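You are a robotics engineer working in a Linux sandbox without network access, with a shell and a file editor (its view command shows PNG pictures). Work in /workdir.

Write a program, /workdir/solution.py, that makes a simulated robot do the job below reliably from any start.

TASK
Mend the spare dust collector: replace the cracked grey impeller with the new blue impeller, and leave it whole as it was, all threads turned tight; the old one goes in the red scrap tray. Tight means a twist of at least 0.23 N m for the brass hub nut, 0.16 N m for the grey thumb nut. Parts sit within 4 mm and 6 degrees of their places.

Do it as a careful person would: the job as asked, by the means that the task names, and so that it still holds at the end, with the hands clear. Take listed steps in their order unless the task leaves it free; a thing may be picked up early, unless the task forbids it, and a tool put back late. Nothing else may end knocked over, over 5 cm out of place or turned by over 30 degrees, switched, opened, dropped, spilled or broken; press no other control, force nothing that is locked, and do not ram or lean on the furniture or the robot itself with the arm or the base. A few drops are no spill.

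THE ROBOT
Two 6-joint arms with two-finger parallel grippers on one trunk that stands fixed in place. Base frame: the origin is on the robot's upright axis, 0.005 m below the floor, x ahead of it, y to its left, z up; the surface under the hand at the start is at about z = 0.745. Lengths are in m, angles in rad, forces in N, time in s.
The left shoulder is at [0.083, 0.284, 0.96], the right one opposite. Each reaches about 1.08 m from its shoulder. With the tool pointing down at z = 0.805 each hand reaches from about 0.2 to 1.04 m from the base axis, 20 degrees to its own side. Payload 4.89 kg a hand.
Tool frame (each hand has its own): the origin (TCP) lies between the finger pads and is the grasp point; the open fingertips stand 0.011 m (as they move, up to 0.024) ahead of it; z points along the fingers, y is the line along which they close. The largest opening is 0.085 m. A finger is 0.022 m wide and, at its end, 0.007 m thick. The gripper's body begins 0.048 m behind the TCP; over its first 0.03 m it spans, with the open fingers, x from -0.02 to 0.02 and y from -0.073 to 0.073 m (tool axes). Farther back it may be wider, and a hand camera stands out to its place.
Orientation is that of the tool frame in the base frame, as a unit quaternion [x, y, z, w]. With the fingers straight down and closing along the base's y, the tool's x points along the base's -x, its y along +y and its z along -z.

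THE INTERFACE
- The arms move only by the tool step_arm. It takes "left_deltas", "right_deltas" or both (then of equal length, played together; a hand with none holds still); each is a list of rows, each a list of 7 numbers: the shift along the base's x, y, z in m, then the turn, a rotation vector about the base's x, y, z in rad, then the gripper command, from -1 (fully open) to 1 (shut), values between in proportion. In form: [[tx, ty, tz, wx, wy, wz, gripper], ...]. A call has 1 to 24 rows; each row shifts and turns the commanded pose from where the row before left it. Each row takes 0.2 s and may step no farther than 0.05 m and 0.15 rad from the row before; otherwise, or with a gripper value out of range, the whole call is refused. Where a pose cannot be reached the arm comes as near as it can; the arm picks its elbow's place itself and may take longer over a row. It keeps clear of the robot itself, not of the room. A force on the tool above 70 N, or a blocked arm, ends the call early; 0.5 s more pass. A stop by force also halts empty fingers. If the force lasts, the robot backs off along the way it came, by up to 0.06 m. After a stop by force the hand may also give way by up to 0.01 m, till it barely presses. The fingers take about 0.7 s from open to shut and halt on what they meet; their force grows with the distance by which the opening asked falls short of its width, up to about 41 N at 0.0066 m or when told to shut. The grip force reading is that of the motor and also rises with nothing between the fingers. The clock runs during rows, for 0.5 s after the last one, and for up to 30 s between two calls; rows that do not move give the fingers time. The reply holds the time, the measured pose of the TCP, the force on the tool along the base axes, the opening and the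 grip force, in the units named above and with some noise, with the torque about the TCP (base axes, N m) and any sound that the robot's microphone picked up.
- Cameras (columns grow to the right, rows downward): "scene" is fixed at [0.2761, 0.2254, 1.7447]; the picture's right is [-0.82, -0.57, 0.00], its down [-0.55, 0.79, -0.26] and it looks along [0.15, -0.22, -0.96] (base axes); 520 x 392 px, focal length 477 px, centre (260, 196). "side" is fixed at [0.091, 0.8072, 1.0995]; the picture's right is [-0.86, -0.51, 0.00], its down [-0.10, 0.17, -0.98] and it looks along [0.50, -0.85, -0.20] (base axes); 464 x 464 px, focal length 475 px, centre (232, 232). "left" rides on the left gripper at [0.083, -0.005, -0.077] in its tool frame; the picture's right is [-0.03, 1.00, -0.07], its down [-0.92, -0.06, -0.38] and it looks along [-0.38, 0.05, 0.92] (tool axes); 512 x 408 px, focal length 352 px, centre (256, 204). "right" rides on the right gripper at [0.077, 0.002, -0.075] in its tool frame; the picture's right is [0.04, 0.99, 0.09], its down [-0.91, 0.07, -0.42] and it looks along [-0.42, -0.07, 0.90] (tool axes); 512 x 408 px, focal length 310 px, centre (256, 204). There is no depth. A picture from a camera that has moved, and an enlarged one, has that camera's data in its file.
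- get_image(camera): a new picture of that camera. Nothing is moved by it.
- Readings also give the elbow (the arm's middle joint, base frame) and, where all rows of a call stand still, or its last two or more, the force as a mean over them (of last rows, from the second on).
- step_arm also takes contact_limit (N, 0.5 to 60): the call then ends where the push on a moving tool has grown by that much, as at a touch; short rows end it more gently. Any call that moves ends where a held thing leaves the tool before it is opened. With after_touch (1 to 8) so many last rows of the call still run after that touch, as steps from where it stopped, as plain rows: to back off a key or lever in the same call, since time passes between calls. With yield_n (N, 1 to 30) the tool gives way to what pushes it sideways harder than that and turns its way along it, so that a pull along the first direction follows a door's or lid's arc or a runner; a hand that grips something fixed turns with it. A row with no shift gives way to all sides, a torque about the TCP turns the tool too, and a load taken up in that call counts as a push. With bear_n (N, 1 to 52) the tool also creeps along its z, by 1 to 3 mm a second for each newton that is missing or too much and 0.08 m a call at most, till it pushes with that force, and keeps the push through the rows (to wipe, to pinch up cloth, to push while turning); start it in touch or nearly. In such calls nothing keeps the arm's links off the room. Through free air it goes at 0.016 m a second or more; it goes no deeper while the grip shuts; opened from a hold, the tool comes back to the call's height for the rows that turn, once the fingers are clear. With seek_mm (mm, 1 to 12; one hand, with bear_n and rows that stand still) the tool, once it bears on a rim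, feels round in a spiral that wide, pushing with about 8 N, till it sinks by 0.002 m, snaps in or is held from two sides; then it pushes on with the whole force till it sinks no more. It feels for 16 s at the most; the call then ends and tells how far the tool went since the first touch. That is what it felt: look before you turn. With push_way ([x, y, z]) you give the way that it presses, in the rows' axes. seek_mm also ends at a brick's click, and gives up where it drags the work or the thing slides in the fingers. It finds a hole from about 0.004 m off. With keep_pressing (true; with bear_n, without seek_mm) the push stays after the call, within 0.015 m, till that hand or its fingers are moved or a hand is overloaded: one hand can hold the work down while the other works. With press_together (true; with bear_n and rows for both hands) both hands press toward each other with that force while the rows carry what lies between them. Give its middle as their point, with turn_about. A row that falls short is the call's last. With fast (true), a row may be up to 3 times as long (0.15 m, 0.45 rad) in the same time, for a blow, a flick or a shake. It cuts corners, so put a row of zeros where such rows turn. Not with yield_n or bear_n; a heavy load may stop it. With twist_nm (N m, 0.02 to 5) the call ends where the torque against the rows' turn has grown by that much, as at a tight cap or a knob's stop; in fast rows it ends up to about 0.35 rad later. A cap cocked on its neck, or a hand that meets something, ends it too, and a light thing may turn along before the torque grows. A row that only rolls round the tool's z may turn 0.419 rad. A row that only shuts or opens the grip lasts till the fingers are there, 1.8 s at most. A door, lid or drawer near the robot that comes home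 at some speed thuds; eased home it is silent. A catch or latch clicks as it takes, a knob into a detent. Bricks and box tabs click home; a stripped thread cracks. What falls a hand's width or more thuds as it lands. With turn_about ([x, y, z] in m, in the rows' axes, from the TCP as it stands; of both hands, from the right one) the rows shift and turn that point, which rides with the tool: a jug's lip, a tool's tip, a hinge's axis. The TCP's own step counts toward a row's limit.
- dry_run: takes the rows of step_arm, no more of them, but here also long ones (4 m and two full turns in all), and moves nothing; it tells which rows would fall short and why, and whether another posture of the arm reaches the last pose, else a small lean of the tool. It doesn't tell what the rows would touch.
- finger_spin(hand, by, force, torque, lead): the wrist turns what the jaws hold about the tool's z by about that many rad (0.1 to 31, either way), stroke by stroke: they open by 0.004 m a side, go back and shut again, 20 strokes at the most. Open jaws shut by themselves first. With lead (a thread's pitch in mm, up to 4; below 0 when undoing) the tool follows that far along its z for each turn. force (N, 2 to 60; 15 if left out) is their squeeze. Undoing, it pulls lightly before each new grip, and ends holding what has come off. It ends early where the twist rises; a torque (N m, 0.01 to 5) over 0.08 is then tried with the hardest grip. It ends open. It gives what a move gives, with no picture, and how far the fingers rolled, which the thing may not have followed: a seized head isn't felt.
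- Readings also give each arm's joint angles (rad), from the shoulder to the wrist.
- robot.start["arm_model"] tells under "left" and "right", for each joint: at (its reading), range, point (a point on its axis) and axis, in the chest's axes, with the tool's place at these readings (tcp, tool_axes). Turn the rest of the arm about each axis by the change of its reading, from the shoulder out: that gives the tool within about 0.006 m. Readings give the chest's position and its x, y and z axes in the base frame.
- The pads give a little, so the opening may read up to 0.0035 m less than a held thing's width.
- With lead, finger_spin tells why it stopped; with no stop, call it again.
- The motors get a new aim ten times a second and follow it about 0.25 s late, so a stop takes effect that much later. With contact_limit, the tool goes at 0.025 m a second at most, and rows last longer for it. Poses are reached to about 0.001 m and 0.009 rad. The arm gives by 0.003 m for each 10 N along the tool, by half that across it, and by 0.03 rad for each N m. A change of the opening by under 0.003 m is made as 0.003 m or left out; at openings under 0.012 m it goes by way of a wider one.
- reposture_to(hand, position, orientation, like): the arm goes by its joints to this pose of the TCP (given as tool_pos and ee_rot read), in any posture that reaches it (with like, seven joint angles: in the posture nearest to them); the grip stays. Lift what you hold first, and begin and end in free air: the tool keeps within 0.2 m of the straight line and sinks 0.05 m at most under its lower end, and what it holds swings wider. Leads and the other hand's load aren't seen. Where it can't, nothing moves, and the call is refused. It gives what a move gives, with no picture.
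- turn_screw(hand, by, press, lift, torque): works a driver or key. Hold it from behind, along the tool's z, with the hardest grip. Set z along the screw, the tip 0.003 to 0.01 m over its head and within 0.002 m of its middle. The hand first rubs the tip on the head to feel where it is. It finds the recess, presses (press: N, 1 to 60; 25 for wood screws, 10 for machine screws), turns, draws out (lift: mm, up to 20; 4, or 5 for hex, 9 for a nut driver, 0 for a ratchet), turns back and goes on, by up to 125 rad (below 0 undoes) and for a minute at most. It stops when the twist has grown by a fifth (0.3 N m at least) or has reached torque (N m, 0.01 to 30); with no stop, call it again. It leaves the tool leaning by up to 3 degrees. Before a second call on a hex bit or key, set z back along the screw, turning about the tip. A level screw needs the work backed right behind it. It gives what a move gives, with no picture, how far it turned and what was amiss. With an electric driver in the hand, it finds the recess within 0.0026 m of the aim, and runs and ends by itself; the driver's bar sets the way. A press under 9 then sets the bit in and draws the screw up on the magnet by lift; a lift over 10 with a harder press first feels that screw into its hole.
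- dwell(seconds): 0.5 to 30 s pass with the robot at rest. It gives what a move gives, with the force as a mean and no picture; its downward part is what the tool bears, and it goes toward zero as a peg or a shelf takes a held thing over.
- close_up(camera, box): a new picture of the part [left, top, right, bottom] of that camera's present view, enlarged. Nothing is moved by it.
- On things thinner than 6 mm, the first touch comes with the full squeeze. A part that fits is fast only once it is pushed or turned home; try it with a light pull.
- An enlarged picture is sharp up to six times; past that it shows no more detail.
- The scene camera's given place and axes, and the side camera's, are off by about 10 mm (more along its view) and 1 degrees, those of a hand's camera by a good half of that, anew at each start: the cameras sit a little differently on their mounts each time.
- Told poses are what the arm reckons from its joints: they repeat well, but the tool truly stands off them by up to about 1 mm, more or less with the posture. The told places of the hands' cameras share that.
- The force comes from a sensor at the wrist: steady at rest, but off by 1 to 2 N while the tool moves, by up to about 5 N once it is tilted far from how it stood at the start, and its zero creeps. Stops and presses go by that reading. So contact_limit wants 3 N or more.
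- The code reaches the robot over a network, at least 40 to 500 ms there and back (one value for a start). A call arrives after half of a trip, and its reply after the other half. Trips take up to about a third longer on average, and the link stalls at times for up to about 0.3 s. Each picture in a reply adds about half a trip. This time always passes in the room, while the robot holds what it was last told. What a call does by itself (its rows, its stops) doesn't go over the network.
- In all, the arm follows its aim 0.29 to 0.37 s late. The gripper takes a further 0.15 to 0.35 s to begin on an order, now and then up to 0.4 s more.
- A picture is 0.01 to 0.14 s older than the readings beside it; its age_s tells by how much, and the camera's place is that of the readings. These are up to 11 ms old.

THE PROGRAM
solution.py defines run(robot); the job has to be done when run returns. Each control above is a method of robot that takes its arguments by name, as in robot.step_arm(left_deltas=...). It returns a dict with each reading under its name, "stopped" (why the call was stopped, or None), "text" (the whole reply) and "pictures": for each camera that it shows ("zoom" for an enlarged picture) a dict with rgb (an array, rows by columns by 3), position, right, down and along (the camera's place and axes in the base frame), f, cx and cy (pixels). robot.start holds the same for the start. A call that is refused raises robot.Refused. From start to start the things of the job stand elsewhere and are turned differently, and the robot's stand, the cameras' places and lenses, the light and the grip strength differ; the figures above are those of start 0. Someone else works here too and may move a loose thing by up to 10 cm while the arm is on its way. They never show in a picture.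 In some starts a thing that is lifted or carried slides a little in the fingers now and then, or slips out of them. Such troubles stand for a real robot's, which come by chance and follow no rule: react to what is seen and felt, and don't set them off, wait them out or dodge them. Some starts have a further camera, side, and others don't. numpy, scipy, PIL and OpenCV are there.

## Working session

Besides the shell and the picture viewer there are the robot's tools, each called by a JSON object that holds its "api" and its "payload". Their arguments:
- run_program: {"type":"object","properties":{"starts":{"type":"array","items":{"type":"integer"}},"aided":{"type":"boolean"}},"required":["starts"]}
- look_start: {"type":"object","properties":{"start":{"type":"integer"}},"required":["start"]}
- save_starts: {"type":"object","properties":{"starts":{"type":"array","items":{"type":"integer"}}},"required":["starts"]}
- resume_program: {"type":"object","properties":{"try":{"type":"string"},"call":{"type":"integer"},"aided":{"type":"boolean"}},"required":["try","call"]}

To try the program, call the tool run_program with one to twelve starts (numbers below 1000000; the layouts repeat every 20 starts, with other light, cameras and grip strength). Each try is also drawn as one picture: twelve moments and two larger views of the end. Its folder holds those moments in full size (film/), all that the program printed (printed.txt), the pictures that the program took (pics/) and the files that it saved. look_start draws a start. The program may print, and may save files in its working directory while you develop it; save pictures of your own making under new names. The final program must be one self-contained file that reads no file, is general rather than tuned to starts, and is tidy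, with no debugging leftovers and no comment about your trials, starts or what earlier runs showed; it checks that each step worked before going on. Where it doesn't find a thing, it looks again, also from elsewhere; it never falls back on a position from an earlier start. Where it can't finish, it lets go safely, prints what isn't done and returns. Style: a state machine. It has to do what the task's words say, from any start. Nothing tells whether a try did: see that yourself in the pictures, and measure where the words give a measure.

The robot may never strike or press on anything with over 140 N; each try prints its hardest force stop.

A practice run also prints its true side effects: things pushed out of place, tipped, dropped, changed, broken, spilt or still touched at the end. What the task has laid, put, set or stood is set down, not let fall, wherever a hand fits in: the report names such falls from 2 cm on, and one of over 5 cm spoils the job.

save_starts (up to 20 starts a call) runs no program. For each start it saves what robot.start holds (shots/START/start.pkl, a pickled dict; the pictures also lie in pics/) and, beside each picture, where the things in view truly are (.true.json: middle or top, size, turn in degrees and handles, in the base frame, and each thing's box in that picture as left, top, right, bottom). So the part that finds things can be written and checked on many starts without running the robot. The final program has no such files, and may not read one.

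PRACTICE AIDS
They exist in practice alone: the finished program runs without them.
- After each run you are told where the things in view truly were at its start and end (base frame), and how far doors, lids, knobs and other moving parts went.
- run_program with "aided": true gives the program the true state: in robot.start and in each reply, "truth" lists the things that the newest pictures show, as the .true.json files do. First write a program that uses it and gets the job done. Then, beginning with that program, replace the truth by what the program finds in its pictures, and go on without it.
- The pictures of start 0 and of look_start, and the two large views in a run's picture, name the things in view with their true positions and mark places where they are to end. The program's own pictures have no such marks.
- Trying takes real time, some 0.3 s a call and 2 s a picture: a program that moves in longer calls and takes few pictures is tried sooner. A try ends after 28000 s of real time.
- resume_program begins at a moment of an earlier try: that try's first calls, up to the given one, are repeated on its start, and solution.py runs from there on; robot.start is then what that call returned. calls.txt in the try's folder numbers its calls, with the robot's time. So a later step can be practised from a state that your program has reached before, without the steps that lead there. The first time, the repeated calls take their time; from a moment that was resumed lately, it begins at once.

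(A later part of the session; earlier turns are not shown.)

```bash
cd /workdir && cat src/6_states.py src/3_arm.py
```

```text
# --------------------------------------------------------------------------- the job

Step = namedtuple("Step", "goal part")
TAKE_OFF, SCRAP, FIT = "take off", "scrap", "fit"


class Repair(Workbench):
    """The state machine: each state is a method that returns the next one."""

    def __init__(self, robot):
        super().__init__(robot)
        self.steps = ([Step(TAKE_OFF, part) for part in self.covers]
                      + [Step(SCRAP, self.old_impeller), Step(FIT, self.new_impeller)]
                      + [Step(FIT, part) for part in reversed(self.covers)]
                      + [Step(SCRAP, self.old_impeller)])
        self.tries = Counter()
        self.resume = self.survey
        self.views = []
        self.place = None
        self.unit_in_doubt = False

    @property
    def step(self):
        return self.steps[0]

    @property
    def part(self):
        return self.step.part

    def run(self):
        state = self.survey
        while state:
            try:
                state = state()
            except (Setback, self.robot.Refused) as trouble:
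                print(f"Setback: {trouble}")
                state = self.recover
            except Hopeless as trouble:
                print(f"Giving up: {trouble}")
                state = self.give_up

    def count_try(self, what, limit):
        self.tries[self.step, what] += 1
        if self.tries[self.step, what] > limit:
            raise Hopeless(f"too many tries to {self.step.goal} the {self.part.name}")

    # ---- getting to know the table

    def survey(self):
        """Find the unit with the scene camera, or else with a hand's camera."""
        for arm in self.arms:
            self.rest(arm)
        z = NOMINAL_TABLE_Z + self.grille.seat.p[2]
        for view in itertools.chain([self.scene_view()], self.overviews(np.array([0.6, 0.1]))):
            sighting = best_fit(self.grille, [view], candidates(self.grille, view, z), LEVEL, reach=6 * MM)
            if sighting:
                self.grille.pose = sighting.pose.at_height(z)
                self.arms.sort(key=lambda arm: flat_distance(arm.shoulder, self.grille.pose.p))
                self.rest(self.arm)
                return self.measure_unit
        raise Setback("the dust collector is nowhere to be seen")

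    def measure_unit(self):
        """Calibrate the hand camera on the grille, and take the grille's height by touch."""
        arm, grille = self.arm, self.grille
        arm.grip(WIDE_OPEN)
        self.views, sightings = self.sight_all_round(grille)
        rough = calibrate(grille, self.views, sightings, 0.02)
        self.adopt_calibration(grille, rough)
        grille.scale = rough.scale
        arm.grip(0.02)
        reach = grille.height + fingertip_reach(arm.gap)
        touch = Pose(grille.pose.apply([0, 0.015, reach]), yaw=arm.aim.yaw)
        arm.move(touch.shifted(0.045 * UP))
        arm.feel(touch.shifted(-0.045 * UP), stride=2.5 * MM)
        arm.move(arm.aim.shifted(8 * MM * UP))
        if not arm.feel(arm.aim.shifted(-0.02 * UP), stride=2 * MM):
            raise Setback("the fingers did not find the grille")
        grille.pose = grille.pose.at_height(arm.pose.p[2] - reach)
        arm.move(touch.shifted(0.08 * UP))
        result = calibrate(grille, self.views, sightings, 0.3 * MM)
        self.adopt_calibration(grille, result)
        for thing in (self.case, *self.parts):
            thing.scale = result.scale
        steel = np.array(grid((-72, 72), (-70, -40, 40, 70), GRILLE.height)) * grille.mm
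        arm.gains = white_balance(self.views, grille.pose.apply(steel))
        self.case.pose = grille.pose @ grille.seat.inverse()
        for part in (*self.covers, self.old_impeller):
            part.pose = self.seat(part)
        self.table = Table(self.case.pose.p[2])
        return self.chart_table

    def chart_table(self):
        """Find the tray, the blue impeller, and a free place for each part that comes off."""
        self.arm.grip(WIDE_OPEN)
        views, scene = list(self.overviews(self.case.pose.p)), self.scene_view()
        self.measure_tray([*views, scene])
        if not (self.recognise(self.new_impeller, *views) or self.recognise(self.new_impeller, scene)):
            raise Setback("the blue impeller is nowhere to be seen")
        for view in self.views:
            view.remount(self.arm.mount)
        self.table.chart(views + self.views, self.others())
        self.plan_spots()
        self.resume = self.inspect
        return self.inspect

    # ---- one step after the other

    def inspect(self):
        """Look at the present step's part: the step is done, or the part says what to do."""
        goal, part = self.step
        self.count_try("inspect", 14)
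        self.arm.grip(part.opening)
        if self.unit_in_doubt and not (part.askew and not part.round):
            self.use(self.arms[0])
            self.search_unit()
            self.unit_in_doubt = False
        self.locate(part)
        if self.is_done():
            self.steps.pop(0)
            part.spot = None
            if not self.steps:
                return self.retreat
            self.use(self.arms[0])
            return self.inspect
        if self.is_on_thread(part):
            self.reach_for(part)
            return self.screw_down if goal == FIT else self.loosen
        return self.pick_up

    def is_done(self):
        goal, part = self.step
        if part.askew:
            return False
        if goal == FIT:
            return part.tight and self.is_on_thread(part) if part.torque else self.is_seated(part)
        if goal == SCRAP:
            return self.tray.covers(part.pose.p, -0.04)
        return self.bearer_at(part.pose.p) is None

    def use(self, arm):
        if arm is not self.arm:
            self.rest(self.arm)
            self.arm = arm

    def pick_up(self):
        """Grip the part with an arm that can take it on, and lift it off its guide."""
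        goal, part = self.step
        self.place = (self.spot_for(part) if goal == TAKE_OFF
                      else self.tray.pose if goal == SCRAP else self.seat(part))
        deliver = {TAKE_OFF: self.lay_down, SCRAP: self.scrap, FIT: self.line_up}[goal]
        able = [arm for arm in self.arms if arm.reaches((part.pose @ part.grip).p)]
        if not able:
            raise Hopeless(f"the {part.name} is out of reach")
        direct = [arm for arm in able if arm.reaches((self.place @ part.grip).p)]
        if not direct or part.on_edge:
            self.place, deliver = self.spot_for(part, direct[:1] or self.arms), self.lay_down
        if (direct or able)[0] is not self.arm:
            self.use((direct or able)[0])
            if not self.arm.calibrated:
                self.adopt_calibration(part, calibrate(part, *self.sight_all_round(part), 0.3 * MM))
            return self.inspect
        rise = 0.04 if part.askew else 6 * MM + part.guided * self.case.covers(part.pose.p)
        self.reach_for(part)
        self.close_on(part)
        self.take(part)
        gripped = self.arm.aim
        if all(self.arm.feel(gripped.shifted(rise * UP), force=7) for _ in range(3)):
            self.arm.feel(gripped, force=7)
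            self.let_go()
            raise Setback(f"the {part.name} sticks")
        self.check_grip()
        return deliver

    def lay_down(self):
        """Set the load down at the chosen place, by touch."""
        part, arm = self.load, self.arm
        self.check_grip()
        hand = self.delivery(self.place)
        self.cross(hand)
        touched = (arm.feel(hand.shifted(0.012 * UP), force=5, stride=5 * MM)
                   or arm.feel(hand.shifted(-0.012 * UP), stride=2 * MM))
        self.check_grip()
        if not touched or self.load_height() > self.place.p[2] + 9 * MM:
            self.table.bare &= self.table.distances(self.place.p) > 0.03
            part.spot = None
            raise Setback(f"the {part.name} did not come to rest where it should")
        self.let_go()
        return self.inspect

    def scrap(self):
        """See that the tray is still there, and lay the load into its middle."""
        for _ in range(3):
            believed = self.tray.pose
            view = self.look_from(self.delivery(believed).shifted(0.11 * UP))
            if not self.recognise(self.tray, view):
                self.search(self.tray)
            elif flat_distance(believed.p, self.tray.pose.p) < 0.02 and self.arm.reaches(believed.p):
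                self.place = self.tray.pose.shifted(TRAY_FLOOR * UP)
                return self.lay_down
        raise Setback("the tray is not to be found in this arm's reach")

    def line_up(self):
        """Bring the load over the unit, and measure where both of them are."""
        part = self.load
        for _ in range(3):
            believed = self.seat(part)
            hand = self.delivery(believed.at_height(self.case.top + 0.02))
            if part is self.grille:
                view = self.look_over(hand.shifted(self.case.pose.R @ (0, 0.12, 0.06)))
            elif part is self.guard:
                view = self.look_over(hand @ Pose([-0.05, 0, 0.09]))
            else:
                view = self.look_from(hand)
            self.locate_load(view)
            if not (self.locate_unit(view) or self.tries[self.step, "recover"]):
                break
            if flat_distance(believed.p, self.seat(part).p) < 0.02:
                return self.insert
        raise Setback("the unit cannot be made out")

    def insert(self):
        """Lower the load onto its guide; where it catches, try again beside that place."""
        part, arm = self.load, self.arm
        end = self.seat(part).shifted(THREAD_LENGTH * bool(part.torque) * UP)
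        above = self.seat(part).shifted((part.guided + 4 * MM) * UP)
        self.travel(self.delivery(above))
        for offset in MM * np.vstack([(0, 0, 0), (0, 0, 0), ring(1.5, 0, 4), ring(2.8, 0, 6)]):
            arm.settle(self.delivery(above).shifted(offset), 0.4 * MM, lever=0 if part.round else 0.075)
            if self.ease_down(end.p[2]):
                if part.torque:
                    part.pose = end
                    return self.screw_down
                self.let_go()
                return self.inspect
            arm.move(arm.aim.at_height(self.delivery(above).p[2]), stride=0.01)
        raise Setback(f"the {part.name} does not go onto its seat")

    def ease_down(self, z):
        """Lower the load, wiggling it where it catches; tell whether it has come down to z."""
        arm, last = self.arm, np.inf
        while True:
            touched = arm.feel(arm.aim.shifted((z - self.load_height() - 9 * MM) * UP), stride=2.4 * MM)
            self.check_grip()
            if not touched:
                raise Setback(f"the {self.load.name} met nothing at its seat")
            if self.load_height() < z + SEATED:
                return True
            if self.load_height() > last - 0.4 * MM:
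                self.locate_load(arm.look())
                return self.load_height() < z + SEATED
            last = self.load_height()
            arm.wiggle()

    def check_grip(self):
        if not self.load.fills(self.arm.gap):
            raise Setback(f"the {self.load.name} slipped out of the fingers")

    # ---- threads

    def wind_back(self, nut, wrist):
        """Open the fingers and turn the wrist to that angle, at the height of the nut."""
        arm = self.arm
        arm.grip(nut.opening)
        arm.roll(wrist - arm.wrist(arm.aim), (nut.pose @ nut.grip).p[2] - arm.aim.p[2])
        arm.correct(0.8 * MM)

    def advance(self, nut, rise):
        """Reckon the nut to have gone so far up its thread; give its height over the seat."""
        seat_z = self.seat(nut).p[2]
        height = np.clip(nut.pose.p[2] + rise - seat_z, 0, THREAD_LENGTH)
        nut.pose = nut.pose.at_height(seat_z + height)
        return height

    def loosen(self):
        """Turn the nut loose while holding the unit down."""
        nut, arm = self.part, self.arm
        self.wind_back(nut, -WRIST_RANGE)
        self.close_on(nut)
        gripped_z = arm.aim.p[2]
        arm.move(arm.aim.shifted(-PRESS * UP))
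        arm.roll(0.9, -1.5 * MM, swing=0.1)
        arm.move(arm.aim.at_height(gripped_z))
        nut.tight = False
        return self.unscrew

    def unscrew(self):
        """Turn the nut up its thread stroke by stroke, till a light pull lifts it."""
        nut, arm = self.part, self.arm
        for _ in range(11):
            angle = WRIST_RANGE - arm.wrist(arm.aim)
            if arm.roll(angle, angle * RISE_PER_RADIAN, twist_nm=0.25):
                raise Setback(f"the {nut.name} does not turn freely")
            if self.advance(nut, angle * RISE_PER_RADIAN) > THREAD_LENGTH - 0.6 * MM:
                self.take(nut)
                if not arm.feel(arm.aim.shifted(7 * MM * UP), stride=2 * MM):
                    self.in_hand, self.place = Pose(self.in_hand.p * UP), self.spot_for(nut)
                    return self.lay_down
                self.load = None
            self.wind_back(nut, -WRIST_RANGE)
            self.close_on(nut)
        raise Setback(f"the {nut.name} does not come off")

    def screw_down(self):
        """Turn the nut down its thread stroke by stroke, the last ones slowly, till it bears."""
        nut, arm = self.part, self.arm
        for _ in range(11):
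            if not self.load:
                self.wind_back(nut, WRIST_RANGE)
                self.close_on(nut)
            self.load = None
            arm.move(arm.aim.shifted(-2 * MM * UP))
            angle = -WRIST_RANGE - arm.wrist(arm.aim)
            rise = angle * RISE_PER_RADIAN
            if self.advance(nut, rise) < 1.2 * MM:
                if arm.roll(angle, rise, swing=0.125, twist_nm=0.1):
                    return self.tighten
            elif arm.roll(angle, rise, twist_nm=0.15):
                break
        self.steps.insert(0, Step(TAKE_OFF, nut))
        raise Setback(f"the {nut.name} does not run down its thread")

    def tighten(self):
        """Turn the nut on in small steps, holding the unit down, till the twist is well over tight."""
        nut, arm = self.part, self.arm
        self.count_try("tighten", 6)
        self.advance(nut, -THREAD_LENGTH)
        self.wind_back(nut, min(arm.wrist(arm.aim) + 1.5, WRIST_RANGE))
        zero = arm.twist
        self.close_on(nut)
        arm.move(arm.aim.shifted(-PRESS * UP))
        twists = []
        while len(twists) < 18 and sum(twists[-5:-1]) / 4 < nut.torque + 0.1:
            arm.roll(-0.06, -0.1 * MM)
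            twists.append(arm.twist - zero)
        held = np.convolve(twists, np.ones(4) / 4, "valid").max()
        nut.tight = held > nut.torque + 0.07 and twists[-1] > nut.torque / 2
        arm.move(arm.aim.at_height(arm.pose.p[2] + MM))
        arm.grip(nut.opening)
        return self.inspect if nut.tight else self.screw_down

    # ---- endings

    def recover(self):
        """Get the hand free and look afresh; a part that is still held is laid on the table first."""
        self.count_try("recover", 7)
        arm, part = self.arm, self.part
        arm.aim = arm.pose
        if self.load and not part.fills(arm.gap):
            self.let_go()
            part.askew = True
        elif not self.load:
            part.askew |= self.tries[self.step, "recover"] > 1
            if arm.opening == SHUT:
                arm.grip(min(max(arm.gap + 0.008, part.opening), WIDE_OPEN))
        if not arm.back_off() and self.load:
            self.let_go()
            arm.back_off()
        self.unit_in_doubt = True
        if self.load:
            self.place = self.spot_for(part)
            return self.lay_down
        return self.resume

    def retreat(self):
        try:
            self.rest(self.arm)
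        except (Setback, self.robot.Refused) as trouble:
            print(f"The hand could not withdraw: {trouble}")
        for goal, part in self.steps:
            print(f"Not done: {goal} the {part.name}")
        if not self.steps:
            print("The dust collector is mended.")

    def give_up(self):
        """Lower a part that is still held until it rests, and let go of it."""
        if self.load:
            self.arm.feel(self.arm.aim.at_height(self.table.z + 0.02))
            self.let_go()
        elif self.arm.opening == SHUT:
            self.arm.grip(self.part.opening)
        return self.retreat


def run(robot):
    Repair(robot).run()
# --------------------------------------------------------------------------- arm

DOWN = np.diag([-1.0, 1.0, -1.0])
WIDE_OPEN, SHUT = 0.085, 0.0
ROWS_PER_CALL = 24
WRIST_RANGE = 2.9
TOUCH, OVERLOAD = 3.0, 32.0

HAND_OUTLINE = MM * np.array(
    grid((-12, 12), (-25, 0, 25), -24) + grid((-20, 20), (-65, -40, 40, 65), 20)
    + grid((-110, -80, -50), (-40, 0, 40), 50) + list(ring(60, 110, 10)))


class Arm:
    """One arm with its gripper and camera.

    Its poses have their origin at the TCP and z up along the hand; the fingers close
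    along y and the camera sits toward -x.
    """

    def __init__(self, robot, side):
        self.robot, self.side = robot, side
        self.sign = 1 if side == "left" else -1
        self.shoulder = np.array([0.06, 0.42 * self.sign])
        self.reply = robot.start
        self.aim, self.opening = self.pose, WIDE_OPEN
        self.mount, self.gains, self.calibrated = np.zeros(6), 1.0, False

    def read(self, name):
        return np.array(self.reply[f"{self.side}_{name}"])

    @property
    def pose(self):
        axes = Rotation.from_quat(self.read("ee_rot")).as_matrix()
        return Pose(self.read("tool_pos"), axes @ DOWN)

    @property
    def gap(self):
        return float(self.read("finger_gap"))

    @property
    def twist(self):
        """The torque with which the hand turns its load clockwise."""
        return float(self.read("ft_torque")[2])

    def reaches(self, point, margin=0.0):
        """Tell whether the hand gets there, pointing down, without meeting trunk or other arm."""
        x, y = point[:2] - self.shoulder
        return (0.22 + 3.5 * margin < np.hypot(x, y) < 0.91 - margin
                and np.arctan2(-self.sign * y, x) < 1.2 - 4 * margin)

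    def reaches_easily(self, point):
        return self.reaches(point, margin=0.025)

    def within_reach(self, point):
        way = point[:2] - self.shoulder
        return np.array([*self.shoulder + unit(way) * np.clip(np.hypot(*way), 0.28, 0.86), point[2]])

    def heading(self, point):
        x, y = point[:2] - self.shoulder
        return np.arctan2(y, x) + self.sign * np.arcsin(min(1, 0.135 / np.hypot(x, y)))

    def wrist(self, pose):
        return wrap(pose.yaw - self.heading(pose.p))

    def with_wrist(self, point, angle):
        return Pose(point, yaw=self.heading(point) + angle)

    def outline(self, pose):
        """Points on the underside of the hand and of the wrist's housing."""
        housing = MM * (np.vstack([ring(60, 0, 8), 0 * UP]) + (-100, -127 * self.sign, 0))
        return np.vstack([pose.apply(HAND_OUTLINE),
                          self.with_wrist(pose.apply(0.18 * UP), 0).apply(housing)])

    def path(self, start, goal, stride=0.045, swing=0.14):
        """Poses from start to goal, turning the way that the wrist's range allows."""
        spin = self.wrist(goal) + self.heading(goal.p) - self.wrist(start) - self.heading(start.p)
        tip = turn_vector(goal.R @ (turn(spin * UP) @ start.R).T)
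        count = int(np.ceil(max(1, np.linalg.norm(goal.p - start.p) / stride,
                                (abs(spin) + np.linalg.norm(tip)) / swing)))
        return [Pose(start.p + t * (goal.p - start.p), turn(t * tip) @ turn(t * spin * UP) @ start.R)
                for t in np.linspace(0, 1, count + 1)]

    def row(self, shift=(0, 0, 0), rotation=(0, 0, 0)):
        return [float(value) for value in (*shift, *rotation, 1 - 2 * self.opening / WIDE_OPEN)]

    def play(self, rows, **limits):
        """Send the rows; tell whether something stopped them."""
        for first in range(0, len(rows), ROWS_PER_CALL):
            batch = rows[first:first + ROWS_PER_CALL]
            self.reply = self.robot.step_arm(**{f"{self.side}_deltas": batch}, **limits)
            if self.reply["stopped"]:
                self.aim = self.pose
                return True
            for row in batch:
                self.aim = Pose(self.aim.p + row[:3], turn(row[3:6]) @ self.aim.R)
        return False

    def glide(self, goal, stride, pause=0, **limits):
        poses = self.path(self.aim, goal, stride)
        rows = [self.row(b.p - a.p, turn_vector(b.R @ a.R.T)) for a, b in zip(poses, poses[1:])]
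        return self.play(rows + pause * [self.row()], **limits)

    def move(self, goal, stride=0.045, pause=0):
        if self.glide(goal, stride, pause):
            raise Setback(f"the {self.side} arm was stopped: {self.reply['stopped']}")
        if np.linalg.norm(self.read("ft_force")) > OVERLOAD:
            raise Setback(f"the {self.side} hand bears on something")

    def feel(self, goal, force=TOUCH, stride=4 * MM, pause=0):
        """Go slowly toward goal; tell whether the hand met something."""
        start, way = self.pose.p, goal.p - self.aim.p
        met = (self.glide(goal, stride, pause, contact_limit=force)
               or (start + way - self.pose.p) @ unit(way) > 3.5 * MM)
        if met:
            self.aim = self.pose
        return met

    def back_off(self):
        """Draw the hand back along its axis; tell whether it came free."""
        for _ in range(8):
            pressing = self.read("ft_force")[2] > 5
            if not self.feel(self.aim @ Pose(0.04 * UP), force=6):
                self.aim = self.pose
                return True
            if not pressing:
                break
        return False

    def wiggle(self):
        """Press down lightly and circle; then follow the hand to where it has slid."""
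        start = self.pose.p
        circle = np.vstack([0 * UP, ring(0.8, -1.5, 5), ring(1.3, -2.2, 7), -2.2 * UP]) * MM
        self.play([self.row(shift) for shift in np.diff(circle, axis=0)])
        self.move(self.aim.shifted(self.pose.p - start - circle[-1]))

    def settle(self, goal, tolerance=0.3 * MM, lever=0.0):
        self.move(goal)
        self.correct(tolerance, lever)

    def correct(self, tolerance, lever=0.0):
        """Nudge the hand until points within lever of the TCP stand where they are meant to."""
        goal = self.aim
        for leniency in np.linspace(1, 2, 7):
            shift, tip = self.pose.p - goal.p, turn_vector(self.pose.R @ goal.R.T)
            aside = np.hypot(*shift[:2]) + lever * abs(tip[2]) / 2
            if max(aside / tolerance, abs(shift[2]) / (0.8 * MM)) < leniency:
                return
            self.aim = Pose(goal.p + 0.7 * shift, turn(0.7 * tip) @ goal.R)
            self.move(goal)

    def grip(self, opening):
        if opening != self.opening:
            self.opening = opening
            self.play([self.row()])

    def roll(self, angle, rise=0.0, swing=0.41, pause=0, **limits):
        """Turn about the hand's own axis; tell whether something stopped it."""
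        count = max(1, int(np.ceil(abs(angle) / swing)))
        row = self.row(rise / count * UP, angle / count * self.aim.R[:, 2])
        return self.play(count * [row] + pause * [self.row()], **limits)

    def roll_to(self, wrist):
        angle = wrist - self.wrist(self.aim)
        if abs(angle) > 0.3 and self.roll(angle):
            raise Setback(f"the {self.side} wrist was stopped: {self.reply['stopped']}")

    def look(self):
        picture = self.robot.get_image(camera=self.side)["pictures"][self.side]
        view = View(picture, self.mount, self.gains)
        view.blockers = [Thing("fingers", finger_shape(self.gap), self.pose @ Pose(R=DOWN), 1.0)]
        return view
```

```bash
cd /workdir && cat src/1_geometry.py
```

```text
"""Replace the impeller of the spare dust collector.

The unit is taken apart from the top (thumb nuts, grille, filter, guard, hub nut,
impeller), the parts are laid on free table, the cracked impeller goes into the
tray, and the unit is built up again with the blue one.  Parts are located by
fitting their outlines to pictures; the hand camera is calibrated on the unit.
"""
import itertools
from collections import Counter, namedtuple

import cv2
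import numpy as np
from scipy import fft, ndimage, optimize
from scipy.spatial.transform import Rotation

MM = 0.001
UP = np.array([0.0, 0.0, 1.0])
NOMINAL_TABLE_Z = 0.742
OVERVIEW = 0.38
LOOSE_THINGS_HEIGHT = 0.12
TRAY_FLOOR = 0.004
THREAD_LENGTH = 0.0063
RISE_PER_RADIAN = 0.001 / (2 * np.pi)
PRESS = 0.005
SEATED = 0.0018
EDGE_GRIP = 0.02
TOPPLE = 0.72


class Setback(Exception):
    """An action did not work; the part is looked for and the step is tried again."""


class Hopeless(Exception):
    """The job cannot be finished."""


# --------------------------------------------------------------------------- geometry

def turn(vector):
    return Rotation.from_rotvec(vector).as_matrix()


def turn_vector(matrix):
    return Rotation.from_matrix(matrix).as_rotvec()


def wrap(angle, period=2 * np.pi):
    return (angle + period / 2) % period - period / 2


def unit(vectors):
    return vectors / (np.linalg.norm(vectors, axis=-1, keepdims=True) + 1e-12)


class Pose:
    """A position p and a rotation matrix R."""

    def __init__(self, p=(0, 0, 0), R=None, yaw=0.0):
        self.p = np.array(p, float)
        self.R = turn(yaw * UP) if R is None else R

    def __matmul__(self, other):
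        return Pose(self.apply(other.p), self.R @ other.R)

    def apply(self, points):
        return np.asarray(points) @ self.R.T + self.p

    def inverse(self):
        return Pose(-self.p @ self.R, self.R.T)

    def shifted(self, shift):
        return Pose(self.p + shift, self.R)

    def at_height(self, z):
        return Pose([*self.p[:2], z], self.R)

    def levelled(self):
        return Pose(self.p, yaw=self.yaw)

    @property
    def yaw(self):
        return np.arctan2(self.R[1, 0] - self.R[0, 1], self.R[0, 0] + self.R[1, 1])

    @property
    def tilt(self):
        return np.arccos(np.clip(self.R[2, 2], -1, 1))


def flat_distance(a, b):
    return float(np.hypot(a[0] - b[0], a[1] - b[1]))


# --------------------------------------------------------------------------- part models

class Shape:
    """A part's form in mm at nominal size, with its origin amid its underside.

    ledges: (start, end, drop), a top edge with a wall that deep on its right side
    circles: (x, y, z, radius)
    cylinders: (x, y, bottom, top, radius), which both show and hide edges
    boxes: (low corner, high corner), which only hide edges
    paint: for each colour, points that show it
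    folds: the order of its symmetry about z, 0 for a round part
    """

    def __init__(self, height=0, radius=0, folds=1, ledges=(), circles=(), cylinders=(),
                 boxes=(), paint=None):
        self.height, self.radius, self.folds = height, radius, folds
        self.ledges = [(np.array(a, float), np.array(b, float), drop) for a, b, drop in ledges]
        self.circles = list(circles) + [(x, y, z, r) for x, y, *ends, r in cylinders for z in ends]
        self.cylinders = cylinders
        self.boxes = np.array(boxes, float)
        self.paint = {name: np.array(points, float) for name, points in (paint or {}).items()}

    def outline(self, eye, pixel):
        """Points and tangents of the edges seen from eye, where a pixel is so many mm."""
        spacing = float(np.clip(4 * pixel, 0.5, 5))
        lines, points, tangents = [], [], []
        for a, b, drop in self.ledges:
            outward = unit(np.array([b[1] - a[1], a[0] - b[0], 0]))
            wall = drop * (outward @ (eye - a)) / max(eye[2] - a[2] + drop, 1) / pixel
            if wall < 0.8:
                lines.append((a, b))
            elif wall > 3.5:
                lines += [(a, b), (a - drop * UP, b - drop * UP)]
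            elif pixel > 1.2:
                lines.append((a - drop * UP / 2, b - drop * UP / 2))
        for x, y, bottom, top, r in self.cylinders:
            away = flat_distance(eye, (x, y))
            if away > 1.5 * r:
                for sign in (-1, 1):
                    angle = np.arctan2(eye[1] - y, eye[0] - x) + sign * np.arccos(r / away)
                    foot = np.array([x + r * np.cos(angle), y + r * np.sin(angle), 0])
                    lines.append((foot + bottom * UP, foot + top * UP))
        for a, b in lines:
            sight = unit(eye - a)
            seen_length = np.linalg.norm(b - a - sight * (sight @ (b - a)))
            count = max(1, round(seen_length / spacing))
            points.append(a + np.outer((np.arange(count) + 0.5) / count, b - a))
            tangents.append(np.tile(unit(b - a), (count, 1)))
        for x, y, z, r in self.circles:
            spokes = ring(1, 0, max(12, round(2 * np.pi * r / spacing)))
            points.append(r * spokes + (x, y, z))
            tangents.append(spokes[:, [1, 0, 2]] * (-1, 1, 0))
        return np.vstack(points), np.vstack(tangents)

    def hides(self, points, eye, skin=0.25):
        """Tell for each point whether the line to eye passes through the part."""
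        ray = eye - points
        ray[np.abs(ray) < 1e-6] = 1e-6
        hidden = np.zeros(len(points), bool)
        for low, high in self.boxes:
            a, b = (low + skin - points) / ray, (high - skin - points) / ray
            hidden |= (np.minimum(a, b).max(1).clip(0, None)
                       < np.maximum(a, b).min(1).clip(None, 1))
        for x, y, bottom, top, r in self.cylinders:
            offset = points[:, :2] - (x, y)
            speed = (ray[:, :2] ** 2).sum(1)
            middle = -(offset * ray[:, :2]).sum(1) / speed
            half = np.sqrt((middle ** 2 - ((offset ** 2).sum(1) - (r - skin) ** 2) / speed)
                           .clip(0, None))
            a = (bottom + skin - points[:, 2]) / ray[:, 2]
            b = (top - skin - points[:, 2]) / ray[:, 2]
            hidden |= (np.maximum(np.minimum(a, b), middle - half).clip(0, None)
                       < np.minimum(np.maximum(a, b), middle + half).clip(None, 1))
        return hidden


def ring(radius, z, count):
    angles = np.arange(count) * 2 * np.pi / count
    return np.stack([radius * np.cos(angles), radius * np.sin(angles), np.full(count, z)], 1)


def grid(xs, ys, z):
    return [(x, y, z) for x in xs for y in ys]


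def block(x0, x1, y0, y1, z, drop):
    """The four top edges of a block."""
    corners = [(x0, y0, z), (x1, y0, z), (x1, y1, z), (x0, y1, z)]
    return [(corners[i - 1], corners[i], drop) for i in range(4)]


def pit(x0, x1, y0, y1, z, drop):
    """The four top edges of an opening."""
    return [(b, a, drop) for a, b, _ in block(x0, x1, y0, y1, z, drop)]


def bar(x0, x1, half_length, z, drop):
    """The two long top edges of a bar that runs along y."""
    return block(x0, x1, -half_length, half_length, z, drop)[::2]


def frame(outer, inner_x, inner_y, bottom, top):
    """The four solid sides of a square frame."""
    return [((-outer, -outer, bottom), (-inner_x, outer, top)),
            ((inner_x, -outer, bottom), (outer, outer, top)),
            ((-outer, -outer, bottom), (outer, -inner_y, top)),
            ((-outer, inner_y, bottom), (outer, outer, top))]


def nut_shape(height, colour):
    return Shape(height, 11.3, 0, cylinders=[(0, 0, 0.8, height - 0.7, 10.8)],
                 circles=2 * [(0, 0, 0, 2.7), (0, 0, height, 2.7)],
                 paint={colour: np.vstack([ring(6.5, 0, 12), ring(6.5, height, 12),
                                           ring(11, height / 2, 8)])})


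def impeller_shape(colour):
    corners = [(17.5, -8.5), (46, -17.3), (54.1, -2.4), (52.4, 4.8), (48.2, 17.1), (17.5, 8.3)]
    blade = np.array([(x, y, 7.9 + 0.23 * y) for x, y in corners])
    blades = [blade @ turn(k * 2 * np.pi / 5 * UP).T for k in range(5)]
    return Shape(20.8, 55, 5, cylinders=[(0, 0, 8, 20.8, 15.9)], circles=[(0, 0, 20.8, 2.85)],
                 ledges=[(a, b, 0) for edge in blades for a, b in zip(edge, edge[1:])],
                 paint={colour: np.vstack([ring(13, 20.8, 8), ring(38, 8, 5), ring(47, 8, 5)])})


HALF = 84.5
STUD_X, STUD_TOP, SHAFT_TOP = 73.2, 104.0, 52.0
PAD_Y = -51.6

CASE = Shape(
    STUD_TOP, 120, 2,
    ledges=(block(-83.9, 83.9, -84.2, 84.2, 64.5, 0) + pit(-65.7, 65.7, -70, 70, 64.1, 0)),
    boxes=(frame(83.9, 65.7, 70, 0, 64.1)
           + [((x - 2.5, -2.5, 64), (x + 2.5, 2.5, STUD_TOP)) for x in (-STUD_X, STUD_X)]),
    paint={"light": grid((-75, 75), (-70, -40, 40, 70), 65) + grid((-40, 0, 40), (-77, 77), 65)})
GUARD = Shape(
    8.4, 120, 2,
    ledges=(block(-84.4, 84.4, -84.4, 84.4, 8, 8) + pit(-60, 60, -60.2, 60.2, 7.7, 7.7)[1::2]
            + bar(-4.8, 4.8, 58, 7, 7)),
    circles=[(x, 0, 8.2, 3.5) for x in (-STUD_X, STUD_X)],
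    boxes=(frame(84.35, 61.8, 60.2, 0, 7.8) + [((-4.7, -61, 0), (4.7, 61, 7.8))]
           + [((x - 1.9, -61, 3), (x + 1.9, 61, 8.9)) for x in (-51, -38.6, -26, 26, 38.6, 51)]),
    paint={"dark": grid((-76, 76), (-70, -40, 40, 70), 8.4) + grid((-40, 0, 40), (-76, 76), 8.4)
           + grid((0,), (-45, -15, 15, 45), 8.4)})
FILTER = Shape(
    17, 88, 2,
    ledges=(block(-62, 62, -62, 62, 16.6, 15) + pit(-58.2, 58.2, -58.2, 58.2, 16.6, 0)
            + bar(-4.5, 4.5, 56, 16.6, 14) + bar(-22.6, 22.6, 56, 16.6, 0)),
    boxes=frame(62, 22.7, 58.3, 0, 16.8) + [((-62, -62, 0), (62, 62, 3))],
    paint={"green": grid((-60.2, 0, 60.2), (-45, -15, 15, 45), 17)
           + grid((-40, -12, 12, 40), (-60.2, 60.2), 17)})
GRILLE = Shape(
    20, 120, 1,
    ledges=(block(-HALF, HALF, -HALF, HALF, 20, 20)
            + [((-58, -30, 20), (-58, 66, 20), 0), ((58, 66, 20), (58, -30, 20), 0)]
            + [ledge for y in (63.75, 33.75, 3.75, -18.75)
               for ledge in pit(-40, 40, y, y + 3.1, 20, 3)[1::2]]),
    circles=[(x, 0, 20, 3.2) for x in (-STUD_X, STUD_X)],
    boxes=[((-HALF, -HALF, 0), (HALF, HALF, 20)), ((-52, PAD_Y - 16, 19), (52, PAD_Y + 16, 39))],
    paint={"pink": grid((-40, -20, 0, 20, 40), (PAD_Y - 6, PAD_Y + 6), 39)})
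THUMB_NUT = nut_shape(12.2, "grey")
HUB_NUT = nut_shape(11.3, "brass")
OLD_IMPELLER = impeller_shape("grey")
NEW_IMPELLER = impeller_shape("blue")
TRAY = Shape(
    30, 110, 4,
    ledges=(bar(-79, 79, 68, 30, 0) + block(-68, 68, -79, 79, 30, 0)[1::2]),
    boxes=frame(79, 75, 75, 0, 30) + [((-79, -79, 0), (79, 79, 4))],
    paint={"red": grid((-62, 62), (-62, -30, 30, 62), 15)})


def fingertip_reach(gap):
    """How far the fingertips stand ahead of the TCP at this opening."""
    return float(np.interp(gap, (0.022, 0.03, 0.045, 0.06, 0.085),
                           (0.024, 0.0234, 0.0216, 0.0187, 0.0107)))


def finger_shape(gap):
    """The two fingers as solids in the tool frame."""
    inner, tip = gap / 2 / MM - 0.8, fingertip_reach(gap) / MM + 1
    links = [(12.5, 9, tip - 42, tip), (9, 16, tip - 50, tip - 3), (16, 50, tip - 85, tip - 37)]
    return Shape(boxes=[((-x, y, z0), (x, y + thick, z1))
                        for x, thick, z0, z1 in links for y in (inner, -inner - thick)])


class Thing:
    """A shape of a certain size, where it is believed to be, and whether it may lie askew."""

    def __init__(self, name, shape, pose=None, scale=1.03):
        self.name, self.shape, self.pose, self.scale = name, shape, pose, scale
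        self.askew = False

    @property
    def mm(self):
        return self.scale * MM

    @property
    def height(self):
        return self.shape.height * self.mm

    @property
    def radius(self):
        return self.shape.radius * self.mm

    @property
    def full_height(self):
        return max([self.shape.height, *(high[2] for _, high in self.shape.boxes)]) * self.mm

    @property
    def top(self):
        return self.pose.p[2] + self.full_height + self.radius * np.sin(self.pose.tilt)

    def hides(self, points, eye, skin=0.25):
        local = self.pose.inverse()
        return self.shape.hides(local.apply(points) / self.mm, local.apply(eye) / self.mm, skin)

    def screen(self):
        """What hides other things: for an impeller, the whole disc that its blades sweep."""
        if len(self.shape.boxes) or not self.shape.folds:
            return self
        disc = Shape(cylinders=[*self.shape.cylinders, (0, 0, 6, 10, self.shape.radius)])
        return Thing(self.name, disc, self.pose, self.scale)

    def covers(self, points, margin=0.0):
        """Tell for each point whether it lies within margin of the thing, seen from above."""
        local = np.abs(self.pose.levelled().inverse().apply(points)[..., :2])
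        if len(self.shape.boxes):
            return local.max(-1) < self.radius / np.sqrt(2) + margin
        return np.linalg.norm(local, axis=-1) < self.radius + margin

    def nearest_twin(self, pose, yaw):
        """Of the poses in which the thing looks the same, the one turned most like yaw."""
        folds = self.shape.folds
        rest = wrap(pose.yaw - yaw, 2 * np.pi / folds) if folds else 0.0
        return pose @ Pose(yaw=yaw + rest - pose.yaw)


class Part(Thing):
    """A part that comes out of the unit.  Lengths are in mm at nominal size.

    seat: x and z of its place in the case
    guide: the height at which the stud, shaft or rib that guides it ends
    grip: y and z of the fingertips on it, and the hand's yaw against it
    width, slack: its width there, and how much wider the fingers open
    torque: for a nut, the twist that counts as tight
    """

    def __init__(self, name, shape, seat, guide, grip, width, slack, torque=0.0):
        super().__init__(name, shape)
        self.seat_at, self.guide, self.grip_at = seat, guide, grip
        self.width, self.slack, self.torque = width, slack, torque
        self.round = not len(shape.boxes)
        self.spot, self.tight = None, False

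    @property
    def seat(self):
        return Pose(self.mm * np.array([self.seat_at[0], 0, self.seat_at[1]]))

    @property
    def guided(self):
        """How far above its seat the part meets its guide."""
        return (self.guide - self.seat_at[1]) * self.mm

    @property
    def grip(self):
        y, z, yaw = self.grip_at
        return Pose([0, y * self.mm, z * self.mm + fingertip_reach(self.width * self.mm)], yaw=yaw)

    @property
    def opening(self):
        return self.width * self.mm + self.slack * MM

    @property
    def turns(self):
        """Turns of the hand about its own axis that give an equal grip."""
        count = (self.shape.folds or 12) if self.round else 2
        return [Pose(yaw=2 * np.pi * k / count) for k in range(count)]

    @property
    def on_edge(self):
        return bool(self.torque) and self.pose.tilt > 0.9

    def grasps(self):
        """The poses of the hand that grip the part where it is."""
        if self.on_edge:
            x, y, _ = self.pose.R[:, 2]
            point = self.pose.apply(self.height / 2 * UP) + EDGE_GRIP * UP
            return [Pose(point, yaw=np.arctan2(y, x) + half) for half in (0, np.pi)]
        return [self.pose @ self.grip @ turned for turned in self.turns]

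    def fills(self, gap):
        return -4.5 * MM < gap - self.width * self.mm < 2.5 * MM
```

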